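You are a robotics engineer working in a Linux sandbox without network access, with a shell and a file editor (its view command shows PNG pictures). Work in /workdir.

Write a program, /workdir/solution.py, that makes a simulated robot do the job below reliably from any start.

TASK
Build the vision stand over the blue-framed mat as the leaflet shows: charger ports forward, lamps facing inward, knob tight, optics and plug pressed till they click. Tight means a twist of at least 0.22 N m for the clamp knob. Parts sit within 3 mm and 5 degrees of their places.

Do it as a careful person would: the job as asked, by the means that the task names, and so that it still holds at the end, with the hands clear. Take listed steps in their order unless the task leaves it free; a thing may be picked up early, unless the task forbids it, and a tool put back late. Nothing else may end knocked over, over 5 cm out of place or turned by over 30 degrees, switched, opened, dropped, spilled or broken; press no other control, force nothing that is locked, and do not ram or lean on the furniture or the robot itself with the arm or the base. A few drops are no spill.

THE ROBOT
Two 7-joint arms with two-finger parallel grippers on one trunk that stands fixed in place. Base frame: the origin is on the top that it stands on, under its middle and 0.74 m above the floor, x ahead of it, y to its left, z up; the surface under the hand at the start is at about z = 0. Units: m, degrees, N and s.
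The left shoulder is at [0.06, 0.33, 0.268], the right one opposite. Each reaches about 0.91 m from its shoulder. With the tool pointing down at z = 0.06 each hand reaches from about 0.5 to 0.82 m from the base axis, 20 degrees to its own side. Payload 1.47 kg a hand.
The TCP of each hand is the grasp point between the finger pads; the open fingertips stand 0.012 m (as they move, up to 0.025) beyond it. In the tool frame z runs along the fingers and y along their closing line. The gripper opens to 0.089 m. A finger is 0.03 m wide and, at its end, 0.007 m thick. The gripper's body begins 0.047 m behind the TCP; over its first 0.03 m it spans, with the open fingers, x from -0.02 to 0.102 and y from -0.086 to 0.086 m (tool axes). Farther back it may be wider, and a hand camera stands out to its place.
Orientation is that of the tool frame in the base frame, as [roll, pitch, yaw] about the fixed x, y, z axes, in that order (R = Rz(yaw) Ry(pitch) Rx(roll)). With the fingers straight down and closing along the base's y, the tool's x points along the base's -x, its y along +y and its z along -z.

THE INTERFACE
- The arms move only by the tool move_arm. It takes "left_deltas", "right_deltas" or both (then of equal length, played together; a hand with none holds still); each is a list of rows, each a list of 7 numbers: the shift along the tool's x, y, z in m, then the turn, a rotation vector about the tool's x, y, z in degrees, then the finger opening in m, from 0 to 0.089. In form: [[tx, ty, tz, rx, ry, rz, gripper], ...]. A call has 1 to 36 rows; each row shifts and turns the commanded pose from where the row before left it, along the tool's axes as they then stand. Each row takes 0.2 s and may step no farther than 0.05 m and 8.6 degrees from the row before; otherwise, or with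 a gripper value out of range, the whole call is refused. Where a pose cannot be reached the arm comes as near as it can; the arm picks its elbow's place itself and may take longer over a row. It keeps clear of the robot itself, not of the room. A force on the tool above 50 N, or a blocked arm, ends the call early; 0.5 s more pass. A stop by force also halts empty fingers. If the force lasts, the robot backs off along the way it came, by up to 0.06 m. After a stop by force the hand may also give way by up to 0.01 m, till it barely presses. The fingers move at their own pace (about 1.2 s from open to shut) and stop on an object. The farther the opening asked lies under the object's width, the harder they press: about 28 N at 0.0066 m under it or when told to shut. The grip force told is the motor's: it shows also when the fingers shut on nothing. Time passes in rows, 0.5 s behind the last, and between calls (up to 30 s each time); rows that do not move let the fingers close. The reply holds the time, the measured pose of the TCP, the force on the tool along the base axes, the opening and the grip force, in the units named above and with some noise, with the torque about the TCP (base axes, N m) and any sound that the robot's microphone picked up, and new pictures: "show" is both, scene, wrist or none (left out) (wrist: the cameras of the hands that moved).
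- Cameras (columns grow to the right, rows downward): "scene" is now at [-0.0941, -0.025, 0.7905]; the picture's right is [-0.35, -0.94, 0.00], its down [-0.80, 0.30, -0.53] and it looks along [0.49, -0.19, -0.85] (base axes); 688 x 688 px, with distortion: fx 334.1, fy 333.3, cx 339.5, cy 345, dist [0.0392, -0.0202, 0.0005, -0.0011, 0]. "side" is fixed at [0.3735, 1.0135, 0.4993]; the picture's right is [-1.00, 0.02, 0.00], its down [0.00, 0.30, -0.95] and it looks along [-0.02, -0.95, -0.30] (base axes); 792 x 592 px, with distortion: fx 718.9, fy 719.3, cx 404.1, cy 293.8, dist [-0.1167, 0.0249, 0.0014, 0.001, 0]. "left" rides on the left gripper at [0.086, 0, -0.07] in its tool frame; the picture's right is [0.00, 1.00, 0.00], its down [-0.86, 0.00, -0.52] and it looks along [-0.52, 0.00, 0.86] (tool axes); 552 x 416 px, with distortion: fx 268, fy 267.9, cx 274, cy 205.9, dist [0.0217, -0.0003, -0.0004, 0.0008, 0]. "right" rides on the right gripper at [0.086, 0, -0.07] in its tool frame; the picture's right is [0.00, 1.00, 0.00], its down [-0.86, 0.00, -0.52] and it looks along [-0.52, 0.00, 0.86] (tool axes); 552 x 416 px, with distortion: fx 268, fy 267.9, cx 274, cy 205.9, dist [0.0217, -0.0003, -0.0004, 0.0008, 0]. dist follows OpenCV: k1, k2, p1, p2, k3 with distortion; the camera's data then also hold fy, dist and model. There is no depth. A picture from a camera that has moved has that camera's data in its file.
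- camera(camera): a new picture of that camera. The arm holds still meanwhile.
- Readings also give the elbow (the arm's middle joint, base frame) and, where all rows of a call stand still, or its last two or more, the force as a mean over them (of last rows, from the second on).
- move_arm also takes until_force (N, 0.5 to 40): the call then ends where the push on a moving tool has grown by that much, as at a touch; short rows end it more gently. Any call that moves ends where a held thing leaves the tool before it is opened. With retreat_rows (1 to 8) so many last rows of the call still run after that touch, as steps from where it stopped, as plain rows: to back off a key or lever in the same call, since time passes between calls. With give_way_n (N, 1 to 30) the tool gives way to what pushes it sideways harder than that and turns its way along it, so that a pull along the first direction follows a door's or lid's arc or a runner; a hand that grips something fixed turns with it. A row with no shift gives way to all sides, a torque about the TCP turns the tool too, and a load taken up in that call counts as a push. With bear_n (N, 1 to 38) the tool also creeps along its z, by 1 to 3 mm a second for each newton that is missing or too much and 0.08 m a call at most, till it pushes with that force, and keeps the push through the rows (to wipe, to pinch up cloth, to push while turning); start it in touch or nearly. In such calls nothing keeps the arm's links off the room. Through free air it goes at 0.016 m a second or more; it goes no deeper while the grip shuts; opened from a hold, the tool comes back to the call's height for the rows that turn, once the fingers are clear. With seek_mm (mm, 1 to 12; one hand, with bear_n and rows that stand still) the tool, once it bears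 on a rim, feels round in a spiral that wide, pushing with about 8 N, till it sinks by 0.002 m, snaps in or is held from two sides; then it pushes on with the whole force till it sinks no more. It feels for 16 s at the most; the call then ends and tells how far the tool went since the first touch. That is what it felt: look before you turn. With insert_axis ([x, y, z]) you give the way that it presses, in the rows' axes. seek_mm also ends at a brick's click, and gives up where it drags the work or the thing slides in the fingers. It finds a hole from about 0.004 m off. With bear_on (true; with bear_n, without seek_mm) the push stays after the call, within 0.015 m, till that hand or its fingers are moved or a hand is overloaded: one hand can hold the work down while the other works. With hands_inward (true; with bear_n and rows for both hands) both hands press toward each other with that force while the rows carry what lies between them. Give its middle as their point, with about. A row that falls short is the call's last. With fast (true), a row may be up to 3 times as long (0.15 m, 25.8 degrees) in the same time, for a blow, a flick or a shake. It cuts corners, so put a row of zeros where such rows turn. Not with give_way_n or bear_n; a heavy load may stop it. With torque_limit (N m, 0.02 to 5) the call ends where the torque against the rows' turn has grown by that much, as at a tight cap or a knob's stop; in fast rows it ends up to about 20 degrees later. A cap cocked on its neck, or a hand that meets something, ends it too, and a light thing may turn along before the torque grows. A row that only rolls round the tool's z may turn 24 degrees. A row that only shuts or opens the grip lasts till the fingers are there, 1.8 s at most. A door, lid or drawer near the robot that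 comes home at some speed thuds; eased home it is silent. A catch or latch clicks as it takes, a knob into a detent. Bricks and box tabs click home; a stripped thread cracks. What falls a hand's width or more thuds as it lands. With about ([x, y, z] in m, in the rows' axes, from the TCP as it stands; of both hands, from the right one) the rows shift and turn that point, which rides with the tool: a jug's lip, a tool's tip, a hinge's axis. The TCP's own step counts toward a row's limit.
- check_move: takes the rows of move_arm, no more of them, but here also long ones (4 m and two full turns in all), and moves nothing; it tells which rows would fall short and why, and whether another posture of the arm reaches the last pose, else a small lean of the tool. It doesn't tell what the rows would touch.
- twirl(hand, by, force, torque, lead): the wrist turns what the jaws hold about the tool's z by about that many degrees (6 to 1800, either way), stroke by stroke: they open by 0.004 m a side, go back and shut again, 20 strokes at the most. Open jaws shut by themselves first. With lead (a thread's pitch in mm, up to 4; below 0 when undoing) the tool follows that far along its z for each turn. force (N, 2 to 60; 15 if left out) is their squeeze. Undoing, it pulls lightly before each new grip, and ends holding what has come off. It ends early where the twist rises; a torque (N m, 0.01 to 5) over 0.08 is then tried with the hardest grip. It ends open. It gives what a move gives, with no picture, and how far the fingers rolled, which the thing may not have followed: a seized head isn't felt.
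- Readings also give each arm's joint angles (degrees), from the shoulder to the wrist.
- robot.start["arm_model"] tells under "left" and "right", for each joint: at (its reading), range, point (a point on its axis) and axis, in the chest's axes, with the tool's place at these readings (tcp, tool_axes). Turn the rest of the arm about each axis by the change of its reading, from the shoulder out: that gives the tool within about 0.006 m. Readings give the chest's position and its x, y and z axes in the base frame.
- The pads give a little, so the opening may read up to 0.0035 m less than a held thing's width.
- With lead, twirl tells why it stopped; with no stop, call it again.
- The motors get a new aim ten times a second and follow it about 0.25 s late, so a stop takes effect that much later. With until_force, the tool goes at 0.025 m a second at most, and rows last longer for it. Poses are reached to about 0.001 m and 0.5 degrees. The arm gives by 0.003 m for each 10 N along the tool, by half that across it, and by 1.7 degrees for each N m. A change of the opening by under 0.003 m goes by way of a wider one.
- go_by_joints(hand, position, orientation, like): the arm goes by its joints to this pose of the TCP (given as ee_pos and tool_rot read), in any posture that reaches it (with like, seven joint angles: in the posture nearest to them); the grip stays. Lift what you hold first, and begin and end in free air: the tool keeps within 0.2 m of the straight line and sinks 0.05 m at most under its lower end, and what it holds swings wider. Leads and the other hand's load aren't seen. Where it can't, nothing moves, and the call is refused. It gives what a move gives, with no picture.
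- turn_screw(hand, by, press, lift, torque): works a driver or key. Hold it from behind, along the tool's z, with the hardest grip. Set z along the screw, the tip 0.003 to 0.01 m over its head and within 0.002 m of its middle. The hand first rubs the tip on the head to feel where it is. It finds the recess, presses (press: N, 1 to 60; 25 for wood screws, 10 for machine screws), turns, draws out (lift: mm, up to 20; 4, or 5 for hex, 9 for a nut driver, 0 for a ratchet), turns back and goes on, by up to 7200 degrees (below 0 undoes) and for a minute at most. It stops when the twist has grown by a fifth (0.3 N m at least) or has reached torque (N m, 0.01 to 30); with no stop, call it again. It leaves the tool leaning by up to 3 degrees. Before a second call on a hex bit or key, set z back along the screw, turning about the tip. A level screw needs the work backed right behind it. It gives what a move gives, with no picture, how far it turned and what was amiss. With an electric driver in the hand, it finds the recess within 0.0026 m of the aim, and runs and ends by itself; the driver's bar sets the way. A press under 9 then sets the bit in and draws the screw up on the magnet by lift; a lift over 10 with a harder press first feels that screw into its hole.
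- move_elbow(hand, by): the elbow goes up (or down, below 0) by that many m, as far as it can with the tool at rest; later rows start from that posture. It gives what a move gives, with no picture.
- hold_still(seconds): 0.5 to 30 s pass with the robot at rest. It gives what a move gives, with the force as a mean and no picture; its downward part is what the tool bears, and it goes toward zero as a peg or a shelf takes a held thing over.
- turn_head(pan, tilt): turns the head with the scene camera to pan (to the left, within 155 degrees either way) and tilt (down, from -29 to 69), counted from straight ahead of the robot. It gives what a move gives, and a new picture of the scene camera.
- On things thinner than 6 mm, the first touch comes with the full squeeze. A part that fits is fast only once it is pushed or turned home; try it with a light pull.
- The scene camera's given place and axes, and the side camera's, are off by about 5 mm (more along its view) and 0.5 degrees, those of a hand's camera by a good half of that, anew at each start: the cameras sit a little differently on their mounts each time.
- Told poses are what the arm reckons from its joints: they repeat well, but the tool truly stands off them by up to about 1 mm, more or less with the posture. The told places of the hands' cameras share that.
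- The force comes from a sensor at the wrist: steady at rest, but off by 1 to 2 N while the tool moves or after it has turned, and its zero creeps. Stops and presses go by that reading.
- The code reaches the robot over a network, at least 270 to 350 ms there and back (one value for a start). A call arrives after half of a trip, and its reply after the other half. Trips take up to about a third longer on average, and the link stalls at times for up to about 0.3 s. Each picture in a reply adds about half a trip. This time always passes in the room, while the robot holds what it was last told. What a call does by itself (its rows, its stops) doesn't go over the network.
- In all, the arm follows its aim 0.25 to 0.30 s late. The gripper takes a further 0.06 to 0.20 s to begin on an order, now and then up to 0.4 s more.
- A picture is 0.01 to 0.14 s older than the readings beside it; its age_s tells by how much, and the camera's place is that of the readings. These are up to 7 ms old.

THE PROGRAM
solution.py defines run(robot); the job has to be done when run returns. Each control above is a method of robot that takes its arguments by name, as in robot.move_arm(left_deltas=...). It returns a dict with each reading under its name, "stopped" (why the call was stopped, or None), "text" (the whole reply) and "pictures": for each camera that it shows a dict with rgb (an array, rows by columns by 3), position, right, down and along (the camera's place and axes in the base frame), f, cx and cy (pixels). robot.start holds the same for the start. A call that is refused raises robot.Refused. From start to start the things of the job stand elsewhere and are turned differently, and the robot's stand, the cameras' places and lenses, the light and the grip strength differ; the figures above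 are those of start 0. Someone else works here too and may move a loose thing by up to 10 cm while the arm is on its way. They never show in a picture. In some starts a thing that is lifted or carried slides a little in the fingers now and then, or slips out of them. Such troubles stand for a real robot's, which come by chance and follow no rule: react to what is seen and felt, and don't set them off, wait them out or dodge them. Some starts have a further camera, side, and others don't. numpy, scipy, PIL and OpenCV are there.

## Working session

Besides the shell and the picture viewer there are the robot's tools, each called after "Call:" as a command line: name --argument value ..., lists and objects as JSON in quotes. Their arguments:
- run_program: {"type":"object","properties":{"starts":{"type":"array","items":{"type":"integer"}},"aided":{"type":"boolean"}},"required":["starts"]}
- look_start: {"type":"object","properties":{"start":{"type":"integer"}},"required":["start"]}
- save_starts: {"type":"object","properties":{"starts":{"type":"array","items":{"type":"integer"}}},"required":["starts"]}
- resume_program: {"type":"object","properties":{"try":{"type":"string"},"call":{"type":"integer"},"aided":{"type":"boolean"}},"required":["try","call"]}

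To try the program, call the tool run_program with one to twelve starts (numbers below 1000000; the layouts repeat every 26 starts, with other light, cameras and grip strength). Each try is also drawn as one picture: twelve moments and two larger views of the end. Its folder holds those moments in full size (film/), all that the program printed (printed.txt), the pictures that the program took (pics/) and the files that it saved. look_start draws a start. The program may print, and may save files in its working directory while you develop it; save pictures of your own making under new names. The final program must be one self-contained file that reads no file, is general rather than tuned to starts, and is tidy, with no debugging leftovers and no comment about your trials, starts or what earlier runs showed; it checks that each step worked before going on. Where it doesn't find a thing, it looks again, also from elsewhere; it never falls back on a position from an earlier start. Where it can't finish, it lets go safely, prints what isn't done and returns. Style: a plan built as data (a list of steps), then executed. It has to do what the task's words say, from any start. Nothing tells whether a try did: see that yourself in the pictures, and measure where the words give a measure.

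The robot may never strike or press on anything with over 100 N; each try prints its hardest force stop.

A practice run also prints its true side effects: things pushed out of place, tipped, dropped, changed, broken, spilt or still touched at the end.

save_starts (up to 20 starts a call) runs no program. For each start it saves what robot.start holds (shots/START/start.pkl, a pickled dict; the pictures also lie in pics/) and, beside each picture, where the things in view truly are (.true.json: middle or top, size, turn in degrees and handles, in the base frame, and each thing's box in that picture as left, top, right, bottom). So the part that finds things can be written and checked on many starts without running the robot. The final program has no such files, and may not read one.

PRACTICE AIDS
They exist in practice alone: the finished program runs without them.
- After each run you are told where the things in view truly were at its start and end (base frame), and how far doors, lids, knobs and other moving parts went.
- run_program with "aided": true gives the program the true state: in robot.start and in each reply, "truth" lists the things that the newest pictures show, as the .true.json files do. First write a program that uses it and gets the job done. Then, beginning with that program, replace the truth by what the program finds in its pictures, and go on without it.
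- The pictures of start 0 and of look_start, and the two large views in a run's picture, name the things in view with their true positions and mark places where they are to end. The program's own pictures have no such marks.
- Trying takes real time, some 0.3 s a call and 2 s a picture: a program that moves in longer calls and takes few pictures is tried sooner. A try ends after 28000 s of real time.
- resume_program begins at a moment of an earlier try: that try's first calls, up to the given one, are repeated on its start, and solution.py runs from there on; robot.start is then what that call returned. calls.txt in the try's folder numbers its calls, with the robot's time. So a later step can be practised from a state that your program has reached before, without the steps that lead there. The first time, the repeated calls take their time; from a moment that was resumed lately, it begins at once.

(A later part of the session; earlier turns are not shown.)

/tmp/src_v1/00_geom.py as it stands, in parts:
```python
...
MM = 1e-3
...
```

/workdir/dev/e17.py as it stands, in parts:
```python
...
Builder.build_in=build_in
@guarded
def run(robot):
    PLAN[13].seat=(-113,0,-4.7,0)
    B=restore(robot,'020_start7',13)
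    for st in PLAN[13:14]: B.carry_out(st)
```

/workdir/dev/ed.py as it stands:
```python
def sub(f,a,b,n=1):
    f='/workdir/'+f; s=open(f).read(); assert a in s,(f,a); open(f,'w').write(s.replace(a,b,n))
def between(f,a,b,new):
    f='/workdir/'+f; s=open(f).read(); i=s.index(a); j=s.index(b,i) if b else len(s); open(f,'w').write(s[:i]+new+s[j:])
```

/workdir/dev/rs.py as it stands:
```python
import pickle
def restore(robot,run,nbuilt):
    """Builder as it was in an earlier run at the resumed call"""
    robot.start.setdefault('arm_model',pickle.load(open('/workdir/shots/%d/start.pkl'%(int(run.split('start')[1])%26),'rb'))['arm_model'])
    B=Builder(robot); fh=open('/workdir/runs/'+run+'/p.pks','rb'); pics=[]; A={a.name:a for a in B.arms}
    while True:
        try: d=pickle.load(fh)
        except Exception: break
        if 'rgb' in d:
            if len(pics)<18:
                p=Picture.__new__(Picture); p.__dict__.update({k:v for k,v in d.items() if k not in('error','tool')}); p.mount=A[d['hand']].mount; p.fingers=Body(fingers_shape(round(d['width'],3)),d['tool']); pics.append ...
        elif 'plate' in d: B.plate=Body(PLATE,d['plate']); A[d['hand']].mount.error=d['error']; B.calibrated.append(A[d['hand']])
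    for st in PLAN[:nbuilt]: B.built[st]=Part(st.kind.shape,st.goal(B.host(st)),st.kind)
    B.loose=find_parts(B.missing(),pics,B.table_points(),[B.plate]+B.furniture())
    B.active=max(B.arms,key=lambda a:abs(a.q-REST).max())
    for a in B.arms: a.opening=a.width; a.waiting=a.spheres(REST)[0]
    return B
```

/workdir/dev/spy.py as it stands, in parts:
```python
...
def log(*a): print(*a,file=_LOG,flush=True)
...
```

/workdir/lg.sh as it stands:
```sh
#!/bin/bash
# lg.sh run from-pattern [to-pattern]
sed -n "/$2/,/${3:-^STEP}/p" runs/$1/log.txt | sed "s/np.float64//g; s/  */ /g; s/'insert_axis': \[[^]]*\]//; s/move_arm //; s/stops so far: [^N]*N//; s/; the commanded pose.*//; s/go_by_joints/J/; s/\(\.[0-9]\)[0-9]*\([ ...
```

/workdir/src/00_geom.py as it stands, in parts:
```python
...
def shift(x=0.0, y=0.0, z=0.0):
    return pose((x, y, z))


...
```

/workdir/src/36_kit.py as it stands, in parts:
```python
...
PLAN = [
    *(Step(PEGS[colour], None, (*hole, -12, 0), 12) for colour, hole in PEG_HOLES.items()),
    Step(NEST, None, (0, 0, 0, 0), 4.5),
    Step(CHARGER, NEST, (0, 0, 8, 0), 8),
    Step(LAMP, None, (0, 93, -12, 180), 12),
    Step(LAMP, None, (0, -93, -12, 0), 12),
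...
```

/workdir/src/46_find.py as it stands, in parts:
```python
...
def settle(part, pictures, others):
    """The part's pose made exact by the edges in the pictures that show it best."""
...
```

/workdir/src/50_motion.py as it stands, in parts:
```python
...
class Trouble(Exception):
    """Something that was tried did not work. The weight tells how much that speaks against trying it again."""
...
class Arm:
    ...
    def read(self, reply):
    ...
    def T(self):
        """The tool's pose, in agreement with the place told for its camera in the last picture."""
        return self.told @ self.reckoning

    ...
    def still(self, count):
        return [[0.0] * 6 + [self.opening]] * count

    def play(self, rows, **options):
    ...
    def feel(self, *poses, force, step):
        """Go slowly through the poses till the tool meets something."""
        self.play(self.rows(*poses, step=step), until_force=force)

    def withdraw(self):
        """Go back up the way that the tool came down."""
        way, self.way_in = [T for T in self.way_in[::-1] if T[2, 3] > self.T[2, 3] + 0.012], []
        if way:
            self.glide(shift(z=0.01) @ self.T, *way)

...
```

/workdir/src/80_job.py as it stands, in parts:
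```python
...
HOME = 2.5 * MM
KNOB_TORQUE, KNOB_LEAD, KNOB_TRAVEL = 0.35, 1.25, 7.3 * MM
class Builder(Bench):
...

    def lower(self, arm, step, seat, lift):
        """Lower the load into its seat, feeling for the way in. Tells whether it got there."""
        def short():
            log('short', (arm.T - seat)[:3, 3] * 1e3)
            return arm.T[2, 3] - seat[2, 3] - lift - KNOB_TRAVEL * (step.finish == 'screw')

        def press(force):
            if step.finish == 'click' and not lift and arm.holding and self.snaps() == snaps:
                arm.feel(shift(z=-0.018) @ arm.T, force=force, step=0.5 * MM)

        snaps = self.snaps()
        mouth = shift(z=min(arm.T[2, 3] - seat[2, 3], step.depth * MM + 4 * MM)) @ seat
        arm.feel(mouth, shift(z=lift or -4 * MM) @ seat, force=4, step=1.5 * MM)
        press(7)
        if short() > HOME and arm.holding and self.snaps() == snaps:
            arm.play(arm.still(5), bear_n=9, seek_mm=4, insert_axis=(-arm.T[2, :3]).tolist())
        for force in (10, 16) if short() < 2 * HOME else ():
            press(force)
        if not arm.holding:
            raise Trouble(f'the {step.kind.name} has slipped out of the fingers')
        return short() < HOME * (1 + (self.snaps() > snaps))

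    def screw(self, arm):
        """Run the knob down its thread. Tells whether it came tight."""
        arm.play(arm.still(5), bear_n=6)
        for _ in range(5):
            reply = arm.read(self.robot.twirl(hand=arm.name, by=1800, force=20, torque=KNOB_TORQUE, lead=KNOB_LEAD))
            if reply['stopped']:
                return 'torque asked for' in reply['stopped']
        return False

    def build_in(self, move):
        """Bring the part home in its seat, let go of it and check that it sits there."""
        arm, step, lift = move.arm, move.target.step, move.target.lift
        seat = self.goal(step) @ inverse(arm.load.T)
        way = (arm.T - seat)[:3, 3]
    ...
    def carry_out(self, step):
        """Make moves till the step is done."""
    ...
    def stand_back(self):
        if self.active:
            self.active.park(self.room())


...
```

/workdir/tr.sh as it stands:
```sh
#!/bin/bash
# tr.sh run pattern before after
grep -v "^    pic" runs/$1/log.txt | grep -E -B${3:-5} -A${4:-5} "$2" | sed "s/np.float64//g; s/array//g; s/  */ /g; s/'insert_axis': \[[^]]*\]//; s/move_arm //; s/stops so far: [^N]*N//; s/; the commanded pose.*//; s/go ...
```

```bash
cd /workdir && W=190 ./tr.sh 026_start7 "^(STEP|TROUBLE|swerve|seated|Trace)|heard|until_force|seek" 0 0 | grep -v "^--\|'until_force': 15\|'until_force': 5}"
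```

```text
STEP ring light 7.6 right 0 Grasp -30 105 [-12.5 0. 0. ] Seat 0.0 0 0 MB286
 #15 r 17r {'until_force': 4} t 1394.8 p [284. -54.1 202.5] F [-0.6 -0.1 0. ] w 57.1 19.9 stopped in row 7 (right hand): touch
 #16 r 36r {'until_force': 7} t 1402.8 p [284.1 -53.8 188. ] F [-1.4 -0.1 2.7] w 57.1 19.3 heard: snap
seated [-0.73 0.75 -0.97 -0.07 -0.38 0. ] 0.86 True [285.48 -54.98 155.35] ('TRUE', [0.284, -0.055, 0.155], 98.0, 1, [0.141, 0.168]) 
swerve [ -0.96 -0.63 125.89] ['snap']
STEP true 3.7 left 0 Grasp 0 150 [0. 0. 4.]
 #29 l 2r {'until_force': 6} t 1434.2 p [285.5 -55.3 181.1] F [-0.9 -0.3 0.2] w 57.1 21.1 
 #30 l 8r {'until_force': 4} t 1436.2 p [286.4 -55. 181.6] F [-0.7 -0.4 0.3] w 57.1 20.8 stopped in row 6 (left hand): touch
swerve [ -0.9 -0.17 126.46] ['snap']
STEP lens 2.5 left 0 Grasp 0 0 [0. 0. 4.] Seat 0.0 0 0 MB297
 #48 l 22r {'until_force': 4} t 1474.9 p [284.2 -54.7 196. ] F [0.3 0.2 0.8] w 35.7 22.5 heard: snap stopped in row 22 (left hand): touch
seated [ 0.4 -0.3 -1.31 -0. 0.02 -0. ] 0.75 True [285.02 -54.32 167.24] ('TRUE', [0.284, -0.055, 0.167], 75.0, 1, [0.146, 0.188]) 
swerve [ -1.2 0.17 126.05] ['snap']
STEP camera 1.9 left 0 Grasp -15 165 [ 0. 0. 10.] Seat 0 0 0 MB323
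 #65 l 11r {'until_force': 4} t 1517.7 p [287.2 -56. 221.3] F [-0.9 0.1 0.4] w 43.9 22.1 stopped in row 8 (left hand): touch
 #66 l 36r {'until_force': 7} t 1520.6 p [286.8 -55.7 217.2] F [-0.9 -0.3 -0.5] w 43.9 22.2 heard: snap stopped in row 11 (left hand): touch
seated [-0.83 0.14 -0.54 0.06 -0.14 0. ] 0.88 True [285.26 -55. 200.84] ('TRUE', [0.284, -0.055, 0.201], -177.0, 1, [0.182, 0.219]) 
swerve [ -1.06 -0.52 125.83] ['snap']
STEP radio plug 0.2 right 0 Grasp 0 0 [0. 0. 8.] Seat 0 0 0 MB328
 #88 r 13r {'until_force': 4} t 1565.7 p [283.9 -55. 260.3] F [ 0.3 -0.2 0.6] w 13.9 20.9 stopped in row 8 (right hand): touch
 #89 r 36r {'until_force': 7} t 1568.8 p [283.5 -54.5 258.8] F [ 0.3 -0.2 0.6] w 13.9 20.4 stopped in row 12 (right hand): touch
 #90 r 5r {'bear_n': 9, 'seek_mm': 4, } t 1573.7 p [284.4 -55. 254.2] F [0.1 0. 1. ] w 13.9 21.4 the right tool went since the first touch: [0.0008, -0.0004, -0.0043] heard: pop, snap stoppe
seated [ 0.07 0.07 1.26 -0.01 0.02 -0. ] 0.61 True [283.81 -54.28 228.02] ('TRUE', [0.284, -0.055, 0.228], 76.0, 3, [0.21, 0.246]) 
swerve [ -0.72 0.96 125.55] ['pop, snap']
STEP true 8.6 left 0 Grasp -30 150 [-2.5 0. -2. ]
 #104 l 2r {'until_force': 6} t 1608.7 p [290.5 -58.9 184.6] F [-0.5 1.6 0.8] w 57.5 20.6 heard: snap
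 #105 l 8r {'until_force': 4} t 1610.5 p [290.6 -59.2 184.5] F [-0.1 0.8 0.9] w 57.5 20.5 stopped in row 5 (left hand): touch
swerve [ -0.54 -1.5 126.05] ['pop, snap', 'snap']
STEP true 9.4 left 0 Grasp -30 210 [-2.5 0. -2. ]
 #115 l 3r {'until_force': 6} t 1636.4 p [293.6 -51.2 186.5] F [-2.6 2.1 3.6] w 56.4 23.1 
 #116 l 9r {'until_force': 4} t 1638.2 p [294.1 -51.2 187.5] F [-1.1 1.8 3.9] w 55.8 21.4 stopped in row 5 (left hand): touch
swerve [ -0.93 -1.66 125.3 ] ['pop, snap', 'snap']
STEP true 9.4 left 0 Grasp -30 210 [-2.5 0. -2. ]
 #126 l 4r {'until_force': 6} t 1660.1 p [292.7 -49.9 184.4] F [ 0. -2.1 0.2] w 58.1 21.1 
 #127 l 9r {'until_force': 4} t 1662.7 p [293.9 -49.6 185. ] F [-3.1 -1.3 2.1] w 58.1 20.6 
swerve [ 0.26 0.83 125.58] ['pop, snap', 'snap']
STEP true 9.4 left 0 Grasp -30 210 [-2.5 0. -2. ]
 #140 l 2r {'until_force': 6} t 1697.2 p [294.9 -49.5 183.8] F [0.5 1.5 0.5] w 57.5 20.4 
 #141 l 9r {'until_force': 4} t 1699.2 p [295.9 -50. 185.3] F [0.1 0.6 2.6] w 56.4 21.9 stopped in row 6 (left hand): touch
swerve [ -1.01 -1.53 125.07] ['pop, snap', 'snap']
STEP true 9.4 left 0 Grasp -30 210 [-2.5 0. -2. ]
 #151 l 4r {'until_force': 6} t 1721.7 p [292.8 -50.1 183.4] F [-0.5 -1.6 0. ] w 58.1 20.8 
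 #152 l 8r {'until_force': 4} t 1724.3 p [293.4 -50. 183.4] F [-1.6 -0.2 0.4] w 58.1 20.9 stopped in row 8 (left hand): touch
swerve [ -0.88 -0.62 125.11] ['pop, snap', 'snap']
```

```bash
cd /workdir && python3 - <<'EOF'
exec(open('dev/ed.py').read())
f='src/80_job.py'
sub(f,"SWERVE = 1.2 * MM","SWERVE = 1.6 * MM")
between(f,"    def lower(self","    def screw(",'''    def lower(self, arm, step, seat, lift):
        """Lower the load into its seat, feeling for the way in. Tells whether it got there."""
        def short():
            return arm.T[2, 3] - seat[2, 3] - lift - KNOB_TRAVEL * (step.finish == 'screw')

        def pending():
            return arm.holding and self.snaps() == snaps

        def press(limit):
            """Press by small steps, giving way to the side, till the catch takes or the push reaches the limit."""
            before = short()
            for _ in range(30):
                push, left = arm.force - tare, short()
                if not pending() or push[2] > limit or left < -2 * HOME:
                    return
                down = max(min(2 * (before - left), left - HOME) * (push[2] < 1.5), 0.8 * MM)
                arm.inch(np.r_[np.clip(push[:2], -4, 4) * 0.1 * MM, -down])
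                before = left

        snaps, tare, clicks = self.snaps(), arm.force, step.finish == 'click' and not lift
        heights = np.minimum([step.depth * MM + 4 * MM, HOME if clicks else lift or -4 * MM], (arm.T - seat)[2, 3])
        arm.feel(*[shift(z=height) @ seat for height in heights], force=3 if clicks else 4, step=1.2 * MM)
        if clicks:
            press(8)
        log('short', (arm.T - seat)[:3, 3] * 1e3)
        if pending() and short() > HOME:
            arm.play(arm.still(5), bear_n=8, seek_mm=4, insert_axis=(-arm.T[2, :3]).tolist())
        if clicks and short() < 3 * HOME:
            press(16)
        log('short', (arm.T - seat)[:3, 3] * 1e3)
        if not arm.holding:
            raise Trouble(f'the {step.kind.name} has slipped out of the fingers')
        return short() < HOME * (1 + (self.snaps() > snaps))

''')
sub('src/50_motion.py',"    def withdraw(self):",'''    def inch(self, way):
        """Shift the tool's aim by a small step, given in the base frame, and let the force settle."""
        self.play([[*(way @ self.T[:3, :3]).tolist(), 0.0, 0.0, 0.0, self.opening]] + self.still(2))

    def withdraw(self):''')
open('dev/e18.py','w').write('''
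@guarded
def run(robot):
    B=restore(robot,'020_start7',13)
    for st in PLAN[13:]: B.carry_out(st)
    B.stand_back()
''')
EOF
./mk.sh dev/spy.py dev/rs.py dev/e18.py
```

```text
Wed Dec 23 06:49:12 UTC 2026
```

Call:
resume_program --try "020_start7" --call 424 --aided true

```text
start 7: the program ran to its end; ended at 1698 s after 157 calls; force stops 0; side effects: none; picture: runs/027_start7/film.png
truly, at the start (base frame, m): corner peg middle [0.06, -0.067, 0.015], turned -3.0 degrees; corner peg middle [0.443, 0.043, 0.015], turned 111.0 degrees; corner peg middle [0.415, 0.224, 0.015], turned 163.0 degrees; corner peg middle [0.369, 0.064, 0.015], turned -122.0 degrees; side lamp middle [0.463, -0.044, 0.014], turned 42.0 degrees; side lamp middle [0.355, 0.194, 0.032], turned -150.0 degrees; part nest middle [0.042, -0.211, 0.008], turned -117.0 degrees; demo charger middle [0.142, 0.002, 0.015], turned -14.0 degrees; column middle [0.49, -0.296, 0.085], turned -75.0 degrees; camera arm middle [0.377, -0.223, 0.01], turned -86.0 degrees; clamp collar middle [0.439, 0.158, 0.005], turned -23.0 degrees; clamp knob middle [0.084, 0.138, 0.011], turned -176.0 degrees; ring light middle [0.195, -0.389, 0.014], turned 166.0 degrees; lens middle [0.344, -0.305, 0.021], turned 179.0 degrees; camera middle [0.196, -0.245, 0.019], turned -84.0 degrees; radio plug middle [0.295, 0.161, 0.023], turned 130.0 degrees
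truly, at the end (base frame, m): corner peg middle [0.223, 0.007, 0.019], turned -70.0 degrees; corner peg middle [0.223, -0.117, 0.019], turned 121.0 degrees; corner peg middle [0.347, 0.007, 0.019], turned -5.0 degrees; corner peg middle [0.347, -0.117, 0.019], turned 143.0 degrees; side lamp middle [0.285, -0.148, 0.036], turned 91.0 degrees; side lamp middle [0.285, 0.038, 0.036], turned -90.0 degrees; part nest middle [0.285, -0.055, 0.024], turned 90.0 degrees; demo charger middle [0.285, -0.055, 0.039], turned -90.0 degrees; column middle [0.397, -0.055, 0.101], turned -90.0 degrees; camera arm middle [0.334, -0.054, 0.155], turned -90.0 degrees; clamp collar middle [0.397, -0.056, 0.17], turned 4.0 degrees; clamp knob middle [0.397, -0.055, 0.186], turned -105.0 degrees; ring light middle [0.284, -0.054, 0.154], turned 97.0 degrees; lens middle [0.284, -0.054, 0.167], turned -140.0 degrees; camera middle [0.284, -0.054, 0.201], turned -177.0 degrees; radio plug middle [0.282, -0.054, 0.228], turned -119.0 degrees
336 271 cpu 62 MB 388 06:54:56
```

```bash
cd /workdir && W=150 ./tr.sh 027_start7 "^(STEP|TROUBLE|swerve|seated|Trace)|heard|seek" 0 0 | grep -v "^--"; W=110 ./lg.sh 027_start7 "STEP camera" "^seated" | sed -n '/until_force.: 3/,$p';  W=110 ./lg.sh 027_start7 "STEP radio" "^seated" | sed -n '/until_force.: 3/,$p'
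```

```text
STEP ring light 7.6 right 0 Grasp -30 105 [-12.5 0. 0. ] Seat 0.0 0 0 MB286
 #26 r 3r t 1409.8 p [283.9 -55.2 186.9] F [-1.2 0.2 2.5] w 57.1 20.1 heard: snap
seated [-0.44 0.21 -0.73 -0.04 -0.36 0. ] 0.87 True [285.58 -55.06 155.2 ] ('TRUE', [0.284, -0.056, 0.155], 97.0, 1, [0.141, 0.168]) 
swerve [ -0.99 -0.56 125.75] ['snap']
STEP true 3.7 left 0 Grasp 0 135 [0. 0. 4.]
swerve [ -0.89 -0.46 126.03] ['snap']
STEP lens 2.5 left 0 Grasp 0 150 [0. 0. 4.] Seat 0.0 0 0 MB298
 #70 l 3r t 1494.9 p [283.5 -54.5 195.6] F [-0.6 0.1 3.5] w 36.0 21.8 heard: snap
seated [-0.72 0.49 -1. -0.02 -0.01 -0. ] 0.78 True [285.36 -54.96 167.13] ('TRUE', [0.284, -0.055, 0.167], -139.0, 1, [0.146, 0.188]) 
swerve [ -1.04 -0.44 126.54] ['snap']
STEP camera 2.0 left 0 Grasp -15 165 [ 0. 0. 10.] Seat 0 0 0 MB320
 #94 l 3r t 1548.3 p [287.7 -55.8 216.3] F [-1. -0.2 1.7] w 43.9 21.5 heard: snap
seated [-0.71 0.06 -0.77 0.06 -0.13 0. ] 0.88 True [285.42 -54.89 201.32] ('TRUE', [0.284, -0.055, 0.201], -176.0, 1, [0.182, 0.219]) 
swerve [ -0.9 -0.6 126.15] ['snap']
STEP radio plug 0.2 right 0 Grasp 0 165 [0. 0. 8.] Seat 0 0 0 MB326
 #125 r 3r t 1611.6 p [278.9 -52.6 257.5] F [-3.3 -0.6 8.5] w 13.9 20.0 heard: pop
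 #126 r 5r {'bear_n': 8, 'seek_mm': 4, } t 1616.2 p [279. -52. 254.1] F [ 0.7 -0.2 1.1] w 13.9 19.9 the right tool went since the first touch: [0.0003
seated [-0.29 1.35 3.56 -0.04 -0.06 -0. ] 0.66 True [284.2 -53.94 228.84] ('TRUE', [0.282, -0.053, 0.228], -118.0, 5, [0.21, 0.246]) 
swerve [ 0.3 1.15 125.54] ['pop', 'snap']
STEP true 8.6 left 0 Grasp -30 150 [-2.5 0. -2. ]
 #148 l 3r t 1678.8 p [293.2 -58. 185.2] F [-1.2 -2.2 1.6] w 57.1 19.4 heard: snap
swerve [ -0.88 0.07 125.56] ['pop', 'snap', 'snap']
 #87 l 8r {'until_force': 3} t 1538.2 p [288.5 -56. 220.7] F [-0.8 -0.1 0.5] M [ 0.01 -0.01 -0.01] w 43.9 21.7
 #88 l 3r t 1539.7 p [288.4 -56. 220.6] F [-0.7 0.1 0.3] M [-0.01 0.01 -0.01] w 43.9 21.7 
 #89 l 3r t 1541.1 p [288.1 -56.1 220.2] F [-1.4 0.2 2.3] M [-0.02 0.09 0. ] w 43.9 21.8 
 #90 l 3r t 1542.5 p [288. -56.1 220.3] F [-1.3 0.3 3. ] M [-0.03 0.1 0. ] w 43.9 21.9 
 #91 l 3r t 1544.0 p [287.8 -56.2 220.1] F [-1.7 0.6 4.8] M [0.02 0.14 0. ] w 43.9 21.8 
 #92 l 3r t 1545.4 p [287.7 -55.4 217.4] F [-0.3 -0.3 0.1] M [-0.01 -0.02 0.01] w 43.9 21.6 
 #93 l 3r t 1546.8 p [287.6 -55.6 217. ] F [-0.8 0. 2.2] M [-0.04 -0.01 0. ] w 43.9 22.0 
 #94 l 3r t 1548.3 p [287.7 -55.8 216.3] F [-1. -0.2 1.7] M [-0.03 -0.08 0. ] w 43.9 21.5 heard: snap
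short [-1.03 0.05 -0.72]
short [-1.03 0.05 -0.72]
 #95 l 3r t 1550.2 p [287.7 -55.8 215.3] F [0. 0. 0.] M [-0.03 0. 0. ] w 58.1 0.0 
 #96 l 3r t 1551.6 p [287.9 -56.1 260.3] F [-0.3 0.2 -0.1] M [-0.02 -0.04 0.01] w 58.1 0.1 
 #97 l 1r {'show': 'wrist'} t 1552.7 p [288. -56.1 260.2] F [-0.2 0.1 0.1] M [-0.03 -0.04 0. ] w 58.1 0.0 
 #98 l 4r t 1554.5 p [286.7 -55.7 295.6] F [-0.1 0.1 0. ] M [-0.02 -0.02 -0.01] w 58.1 0.0 
seated [-0.71 0.06 -0.77 0.06 -0.13 0. ] 0.88 True [285.42 -54.89 201.32] ('TRUE', [0.284, -0.055, 0.201], -17
 #116 r 10r {'until_force': 3} t 1598.7 p [279. -53.8 260.1] F [0. 0.3 0.5] M [-0.04 -0.01 -0.01] w 13.9 20.5 
 #117 r 3r t 1600.1 p [279.1 -53.7 260.1] F [ 0. -0.1 -0.2] M [-0.02 -0.02 0. ] w 13.9 20.8 
 #118 r 3r t 1601.5 p [279. -53.6 260. ] F [-0.4 -0.1 2.3] M [-0.01 0.01 -0.01] w 13.9 20.6 
 #119 r 3r t 1603.0 p [278.9 -53.4 259.9] F [-1. -0.3 4.2] M [-0.05 0.01 -0.02] w 13.9 20.3 
 #120 r 3r t 1604.4 p [278.9 -53.4 259.9] F [-0.9 -0.5 3.9] M [-0.01 0.02 -0.02] w 13.9 19.9 
 #121 r 3r t 1605.8 p [279.1 -53.2 259.1] F [-2.6 -0.5 5.2] M [-0.05 0.06 -0.01] w 13.9 20.2 
 #122 r 3r t 1607.3 p [278.8 -53.4 258.9] F [-1.5 -0.1 5.3] M [-0.04 0.01 0. ] w 13.9 20.5 
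 #123 r 3r t 1608.7 p [278.8 -52.9 258.1] F [-1.8 -1. 6.4] M [-0.07 0.02 -0.02] w 13.9 20.3 
 #124 r 3r t 1610.1 p [278.6 -53. 257.9] F [-1.5 -0.8 7.3] M [-0.01 0.02 -0.02] w 13.9 20.5 
 #125 r 3r t 1611.6 p [278.9 -52.6 257.5] F [-3.3 -0.6 8.5] M [-0.06 0.09 -0.01] w 13.9 20.0 heard: pop
short [-0.13 1.33 6.61]
 #126 r 5r {'bear_n': 8, 'seek_mm': 4, } t 1616.2 p [279. -52. 254.1] F [ 0.7 -0.2 1.1] M [-0.02 -0.03 -0.01] 
short [-0.03 1.93 3.21]
 #127 r 3r t 1618.1 p [279. -52. 254.] F [-0.3 0.1 -0.2] M [-0.02 -0.05 -0.01] w 27.9 0.1 
 #128 r 3r t 1619.5 p [278.7 -52.3 298.6] F [-0.2 0. 0. ] M [ 0. -0.03 -0.01] w 27.9 0.1 
 #129 r 1r {'show': 'wrist'} t 1620.5 p [278.8 -52.3 298.4] F [-0.1 0.1 0. ] M [-0.02 -0.02 -0.01] w 27.9 0.2 
 #130 r 4r t 1622.3 p [285.4 -55.7 332.1] F [ 0. 0.1 -0.1] M [-0.02 -0.01 -0.02] w 27.9 0.0 
seated [-0.29 1.35 3.56 -0.04 -0.06 -0. ] 0.66 True [284.2 -53.94 228.84] ('TRUE', [0.282, -0.053, 0.228], -11
```

```bash
cd /workdir && ls && wc -l src/* && cat src/80_job.py
```

```text
__pycache__
dev
lay.py
lg.sh
mk.sh
pics
runs
shots
solution.py
src
start0
tr.sh
    85 src/00_geom.py
   100 src/10_kin.py
   201 src/20_shape.py
    71 src/30_robot.py
    30 src/35_parts.py
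    98 src/36_kit.py
   246 src/40_picture.py
   165 src/45_search.py
   186 src/46_find.py
   332 src/50_motion.py
   222 src/60_bench.py
   310 src/70_grasp.py
   370 src/80_job.py
  2416 total
# ---------------------------------------------------------------- doing the steps

ATTEMPTS = 12
LOOK_HEIGHT = 22 * MM
HOME = 2.5 * MM
KNOB_TORQUE, KNOB_LEAD, KNOB_TRAVEL = 0.35, 1.25, 7.3 * MM
SWERVE = 1.6 * MM


def in_place(part, goal):
    return np.all(np.less(part.off(goal), (3 * MM, 5)))


class Builder(Bench):
    """Carries out the steps of the plan."""
    surroundings = None

    def choose(self, step, failed):
        """The next move toward doing the step: with its own part, or with one that is in the way."""
        def move_of(part, seats):
            if not part.kind.sides and part.tilt > 1:
                part.T = part.T @ turn(EZ, heading(part.T[2]))
            source = Site(part, self.others(part), self)
            easy = 8 + part.tilt / 30 + 4 * (part.kind in self.set_aside)
            tries = (seats, easy), (spares(part, self, seats), 30), (seats, 25)
            return next(filter(None, (choose_move(source, targets, failed, limit) for targets, limit in tries)), None)

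        part = self.locate(step.kind)
        self.surroundings = self.room(low=True), Clutter(self.clutter())
        lifts = np.array([0, 0.5, 1]) * (step.depth - 5) * MM if step.depth >= 12 else [0]
        seats = [Seat(step, part, self, lift) for lift in lifts]
        shaft = np.vstack([seats[0].part.cloud + height * EZ for height in (0, 0.02, 0.04)])
        others = sorted(set(self.loose) - {part}, key=lambda other: other.distance(np.r_[part.cloud, shaft]).min())
        hindering = [other for other in others if other.distance(shaft).min() < 2 * MM]
        if not hindering and (move := move_of(part, seats)):
            return move
        for other in hindering or others[:2]:
            if move := move_of(other, []):
                return move
        self.forget(part)
        self.mistakes.append(part)
        raise Trouble(f'there is no way to get hold of the {step.kind.name}')

    def approach(self, move, site, grasp):
        """Bring the tool to the top of its way down to the site."""
        arm, path = self.use(move.arm), site.access(move.arm, move.flip, grasp, move.index)[1]
        for posture, _ in itertools.islice(arm.postures(path, site.room, move.flip), 3) if path else ():
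            if arm.travel(posture, self.room()) and arm.trace(arm.q, path, site.room, 8 * MM) is not None:
                arm.way_in = path
                return
        raise Trouble(f'the {arm.name} arm has no clear way')

    # Taking a part

    def recheck(self, part, picture):
        """Correct the part's pose by a new picture."""
        others = part.beside(self.others(part), 0.12)
        if not best_views(part.cloud, [picture], others):
            return
        pictures = (picture, *part.pictures)
        if part.level:
            T = fit(part, [picture], (2, 2, 0.2, 0, 0, 4 * (part.kind.sides > 0 or part.tilt > 1)), others, search=10)
        else:
            T = fit(part, pictures[:4], (2, 2, 2, 6, 6, 6), others, search=10)
        seen = rated(part.at(T), [picture], others)
        log('recheck', part.kind.name, np.round(seen.off(part.T), 4), round(seen.rating, 2), seen.middle * 1e3, truth_near(self.robot, seen))
        if seen.rating < 0.15 and edge_support(seen, [picture], others) < 0.65:
            self.forget(part)
            self.mistakes.append(part)
            raise Rethink(f'the {part.kind.name} is not where it was')
        seen = oriented(seen, pictures, others)
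        changed = np.any(np.greater(seen.off(part.T), (5 * MM, 12)))
        part.T, part.pictures = seen.T, pictures
        if changed:
            raise Rethink(f'the {part.kind.name} lies otherwise than it seemed to')

    def seize(self, move):
        """Feel down the last of the way, and close the fingers on the part."""
        arm, part, grasp = move.arm, move.source.part, move.take
        arm.feel(shift(z=0.02) @ move.start, move.start, force=5, step=5 * MM)
        log('short', np.round(apart(arm.T, move.start), 4))
        if apart(arm.T, move.start)[0] > 3 * MM:
            part.studied, part.rating = False, SURE
            raise Trouble(f'the fingers did not get round the {part.kind.name}')
        arm.grip(grasp.width - 0.01 if grasp.exact else 0)

    def take(self, move):
        """Take hold of the part, after looking at it twice on the way down."""
        arm, part, grasp, offset = move.arm, move.source.part, move.take, OFFSETS[move.index]
        self.approach(move, move.source, grasp)
        arm.opening = move.source.opening(grasp, move.index)
        self.recheck(part, arm.picture())
        low = max(part.cloud[:, 2].max() + 0.045, arm.way_in[-1][2, 3] + 0.03)
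        self.recheck(part, arm.picture(*[T for T in arm.way_in if T[2, 3] > low]))
        self.seize(move)
        self.forget(part)
        log('width', round((arm.width - grasp.width) * 1e3, 1))
        if not arm.holding or (grasp.exact and abs(arm.width - grasp.width + MM) > 3 * MM):
            raise Trouble(f'the fingers missed the {part.kind.name}')
        error = step_of(inverse(arm.T) @ move.start) * [1, 0, 1, 0, 1, 0]
        arm.load = replace(part, T=nudge(error) @ inverse(move.give.tool(offset)), pictures=())

    # Setting a part down

    def carry(self, move):
        """Lift the part and bring it over the move's target."""
        arm = move.arm
        arm.feel(goal := shift(z=0.015) @ arm.T, force=15, step=5 * MM)
        if apart(arm.T, goal)[0] > 5 * MM:
            arm.load = None
            raise Trouble(f'the {move.take.kind.name} did not come up')
        arm.withdraw()
        self.approach(move, move.target, move.give)

    def view_load(self, arm, height):
        """Take a picture that high over the end of the way down, and find in it how the load sits in the fingers."""
        def support(T):
            return edge_support(held.at(T), [picture], masked=False)

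        def fitted(T, spread):
            return fit(held.at(T), [picture], spread, search=8, axes=arm.T[:3, :3], masked=False)

        above = shift(z=height) @ arm.way_in[-1]
        picture = arm.picture(*[T for T in arm.way_in if arm.T[2, 3] > T[2, 3] > above[2, 3]], above)
        if not arm.holding:
            raise Trouble(f'the {arm.load.kind.name} has slipped out of the fingers')
        held = arm.load.at(arm.T @ arm.load.T)
        firm = fitted(held.T, (1, 0.5, 0.5, 0.1, 2, 0.1))
        slid = max((fitted(arm.T @ shift(x, 0, z) @ arm.load.T, (3, 0.5, 3, 0.1, 6, 0.1))
                    for x in (-7 * MM, 0, 7 * MM) for z in (0, 8 * MM)), key=support)
        log('held', *[((held.at(T).middle - held.middle) @ arm.T[:3, :3] * 1e3, round(np.degrees(step_of(T @ inverse(held.T))[3:] @ arm.T[:3, 1]), 1), round(support(T), 2)) for T in (firm, slid)], truth_in_hand(self.robot, held, arm), note(picture, 'give', held))
        arm.load.T = inverse(arm.T) @ (slid if support(slid) > support(firm) + 0.1 else firm)
        return picture

    def let_go(self, move):
        """Open the fingers, and tell where the part is left."""
        arm = move.arm
        part, arm.load = arm.load.at(arm.T @ arm.load.T), None
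        arm.grip(max(move.target.opening(move.give, move.index), arm.width + 4 * MM))
        return part

    def set_down(self, move):
        """Set the part down loose at the move's target."""
        arm, goal = move.arm, move.target.part.T
        if move.give.exact:
            self.view_load(arm, LOOK_HEIGHT + 0.01)
        tool = goal @ inverse(arm.load.T)
        arm.glide(*[T for T in arm.way_in[:-2] if T[2, 3] < arm.T[2, 3]], shift(z=0.02) @ tool, rest=2)
        arm.feel(shift(z=-3 * MM) @ tool, force=2.5, step=1.5 * MM)
        self.loose.append(replace(self.let_go(move), T=goal, rating=SURE, studied=False))
        if isinstance(move.target, Spare):
            self.set_aside.add(move.take.kind)
        arm.withdraw()

    # Building a part in

    def aim(self, arm, step):
        """Find the host and the load in one picture, and bring the load just over its way in."""
        picture = self.view_load(arm, step.depth * MM + LOOK_HEIGHT)
        host = self.fitted(step.host)
        others = host.beside(self.others(host), 0.1) + [arm.load.at(arm.T @ arm.load.T)]
        spin = 1 if step.host in (None, NEST, BOOM) else 0
        T = fit(host, [picture], (1.5, 1.5, 0.5, 0.05, 0.05, spin), others, search=8)
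        log('host', step_of(inverse(self.goal(step)) @ T @ inverse(host.T) @ self.goal(step)) * [1e3, 1e3, 1e3, 57, 57, 57], round(edge_support(Body(host.shape, T), [picture], others), 2))
        host.T = T
        seat = self.goal(step) @ inverse(arm.load.T)
        arm.glide(shift(z=(step.depth + 5) * MM) @ seat, step=0.01, rest=3)
        return seat

    def snaps(self):
        return sum(sound.count('snap') + sound.count('click') for sound in self.sounds)

    def latched(self):
        """Whether more catches were heard to take than to come undone since the step began."""
        return self.snaps() > sum(sound.count('pop') for sound in self.sounds)

    def lower(self, arm, step, seat, lift):
        """Lower the load into its seat, feeling for the way in. Tells whether it got there."""
        def short():
            return arm.T[2, 3] - seat[2, 3] - lift - KNOB_TRAVEL * (step.finish == 'screw')

        def pending():
            return arm.holding and self.snaps() == snaps

        def press(limit):
            """Press by small steps, giving way to the side, till the catch takes or the push reaches the limit."""
            before = short()
            for _ in range(30):
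                push, left = arm.force - tare, short()
                if not pending() or push[2] > limit or left < -2 * HOME:
                    return
                down = max(min(2 * (before - left), left - HOME) * (push[2] < 1.5), 0.8 * MM)
                arm.inch(np.r_[np.clip(push[:2], -4, 4) * 0.1 * MM, -down])
                before = left

        snaps, tare, clicks = self.snaps(), arm.force, step.finish == 'click' and not lift
        heights = np.minimum([step.depth * MM + 4 * MM, HOME if clicks else lift or -4 * MM], (arm.T - seat)[2, 3])
        arm.feel(*[shift(z=height) @ seat for height in heights], force=3 if clicks else 4, step=1.2 * MM)
        if clicks:
            press(8)
        log('short', (arm.T - seat)[:3, 3] * 1e3)
        if pending() and short() > HOME:
            arm.play(arm.still(5), bear_n=8, seek_mm=4, insert_axis=(-arm.T[2, :3]).tolist())
        if clicks and short() < 3 * HOME:
            press(16)
        log('short', (arm.T - seat)[:3, 3] * 1e3)
        if not arm.holding:
            raise Trouble(f'the {step.kind.name} has slipped out of the fingers')
        return short() < HOME * (1 + (self.snaps() > snaps))

    def screw(self, arm):
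        """Run the knob down its thread. Tells whether it came tight."""
        arm.play(arm.still(5), bear_n=6)
        for _ in range(5):
            reply = arm.read(self.robot.twirl(hand=arm.name, by=1800, force=20, torque=KNOB_TORQUE, lead=KNOB_LEAD))
            if reply['stopped']:
                return 'torque asked for' in reply['stopped']
        return False

    def build_in(self, move):
        """Bring the part home in its seat, let go of it and check that it sits there."""
        arm, step, lift = move.arm, move.target.step, move.target.lift
        seat = self.goal(step) @ inverse(arm.load.T)
        way = (arm.T - seat)[:3, 3]
        lean = apart(arm.T, seat)[1] if step.kind.sides else angle_between(arm.T[2, :3], seat[2, :3])
        started = np.hypot(*way[:2]) < 3.5 * MM and way[2] < step.depth * MM and lean < 6
        if not (started and self.lower(arm, step, shift(z=-way[2]) @ arm.T, lift)):
            self.carry(move)
            if not any(self.lower(arm, step, self.aim(arm, step), lift) for _ in range(3)):
                raise Trouble(f'the {step.kind.name} does not go into its seat')
        tight = step.finish != 'screw' or self.screw(arm)
        part = self.let_go(move).at(goal := self.goal(step))
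        self.last_seen[step.kind] = part.middle
        picture = arm.picture(shift(z=0.045) @ arm.T)
        arm.withdraw()
        others = part.beside(self.bodies(), 0.1)
        seen = part.at(fit(part, [picture], (1, 1, 3, 0.3, 0.3, 2), others, search=10))
        log('seated', step_of(inverse(goal) @ seen.T) * [1e3, 1e3, 1e3, 57, 57, 57], round(edge_support(seen, [picture], others), 2), tight, part.middle * 1e3, truth_near(self.robot, part), note(picture, 'done', part))
        if not in_place(seen, goal) or edge_support(seen, [picture], others) < 0.45:
            seen = self.study(part)
        if tight and seen.rating > LEAST_RATING and in_place(seen, goal):
            self.built[step] = part
            if step.kind in OPTICS:
                self.true_up(picture, step.kind is RING)
            if step.finish != 'click' or self.latched():
                return
            del self.built[step]
        if seen.rating > LEAST_RATING:
            self.loose.append(seen)

    # Truing up the optics

    def swerve(self, picture):
        """Find the camera arm in the picture, and tell how far aside of the mat's middle it holds the ring light."""
        boom = self.fitted(BOOM)
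        plate = fit(self.plate, [picture], (1.5, 1.5, 0.3, 0.05, 0.05, 0.5), self.others(self.plate), search=8)
        boom.T = fit(boom, [picture], (1, 2, 0.5, 0.05, 0.05, 1.5), self.others(boom), search=10)
        for step, part in self.built.items():
            if step.kind in OPTICS:
                part.T = self.goal(step)
        log('swerve', (inverse(plate) @ self.fitted(RING).T)[:3, 3] * 1e3, self.sounds)
        return (inverse(plate) @ self.fitted(RING).T)[1, 3]

    def true_up(self, picture, first):
        """Where need be, take hold of the ring light, bring it over the mat's middle and push it toward the column.

        The camera arm has play on the column, and the ring's catch lets go on the far side of its hole.
        """
        ring, failed = self.fitted(RING), []
        toward, aside, _ = self.plate.T[:3, :3].T
        for _ in range(3):
            swerve = self.swerve(picture)
            if self.latched() and abs(swerve) < SWERVE and not first:
                return
            self.surroundings = self.room(low=True), Clutter(self.clutter())
            site = Site(ring, self.others(ring), self)
            if not (move := choose_move(site, [site], failed, 25)):
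                return
            log('STEP true', round(move.cost, 1), move.arm.name, move.flip, type(move.take).__name__, move.take.pitch, move.take.azimuth, OFFSETS[move.index] * 1e3)
            with self.attempt(move, failed):
                arm = move.arm
                self.approach(move, site, move.take)
                arm.grip(site.opening(move.take, move.index))
                arm.glide(*arm.way_in[:-2])
                self.seize(move)
                arm.feel(pose(-swerve * aside) @ arm.T, force=6, step=0.5 * MM)
                for way, force in ((toward, 4), (-EZ, 6), (toward, 7)):
                    arm.feel(pose(4 * MM * way) @ arm.T, force=force, step=0.5 * MM)
                    if self.latched():
                        break
                arm.grip(site.opening(move.take, move.index))
                picture, first = arm.picture(shift(z=0.045) @ arm.T), False
                arm.withdraw()

    # The steps

    def recover(self, move):
        """After trouble, put back what the fingers still hold, and get them clear."""
        arm, source = move.arm, move.source
        if arm.load and arm.holding:
            T = source.part.T @ move.take.tool() @ inverse(move.give.tool())
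            back = replace(move, target=Site(source.part.at(T), self.bodies(), self))
            with suppress(Trouble):
                self.carry(back)
                self.set_down(back)
        if arm.load and arm.holding:
            with suppress(Trouble):
                arm.back_off(self.room())
            with suppress(Trouble):
                arm.feel(shift(z=-arm.T[2, 3]) @ arm.T, force=3, step=5 * MM)
        if arm.load:
            self.last_seen[arm.load.kind], arm.load = arm.T[:3, 3], None
        with suppress(Trouble):
            if arm.opening < move.take.width:
                arm.grip(max(move.take.width, arm.width) + 2 * LEAST_GAP)
            arm.way_in = arm.way_in or [shift(z=self.floor() + 0.05 - arm.T[2, 3]) @ arm.T]
            arm.withdraw()

    @contextmanager
    def attempt(self, move, failed):
        """If the move runs into trouble, get clear and add it to the failed ones."""
        try:
            yield
        except Trouble as trouble:
            print(f'While handling the {move.take.kind.name}: {trouble}.')
            log('TROUBLE', trouble)
            self.recover(move)
            failed.append((move.arm, move.start, trouble.weight))
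        gc.collect()

    def carry_out(self, step):
        """Make moves till the step is done."""
        failed = []
        self.sounds.clear()
        for _ in range(ATTEMPTS):
            try:
                move = self.choose(step, failed)
            except Trouble as trouble:
                print(f'While looking for a way to fit the {step.kind.name}: {trouble}.')
                log('TROUBLE', trouble)
                continue
            log('STEP', move.take.kind.name, round(move.cost, 1), move.arm.name, move.flip, type(move.take).__name__, move.take.pitch, move.give.azimuth, OFFSETS[move.index] * 1e3, type(move.target).__name__, getattr(move.target, 'lift', None), round(move.source.part.tilt), round(move.target.part.tilt), memory())
            with self.attempt(move, failed):
                self.take(move)
                if isinstance(move.target, Seat):
                    self.build_in(move)
                else:
                    self.carry(move)
                    self.set_down(move)
            if step in self.built:
                return
        raise Trouble(f'the {step.kind.name} could not be fitted')

    def stand_back(self):
        if self.active:
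            self.active.park(self.room())


def run(robot):
    cv2.setNumThreads(1)
    builder = Builder(robot)
    try:
        builder.survey()
        for step in PLAN:
            builder.carry_out(step)
    except (Trouble, robot.Refused) as trouble:
        print(f'Stopping: {trouble}.')
    builder.stand_back()
    undone = [step.kind.name for step in PLAN if step not in builder.built]
    print(f'Not done: {", ".join(undone)}.' if undone else 'The vision stand is built.')
```

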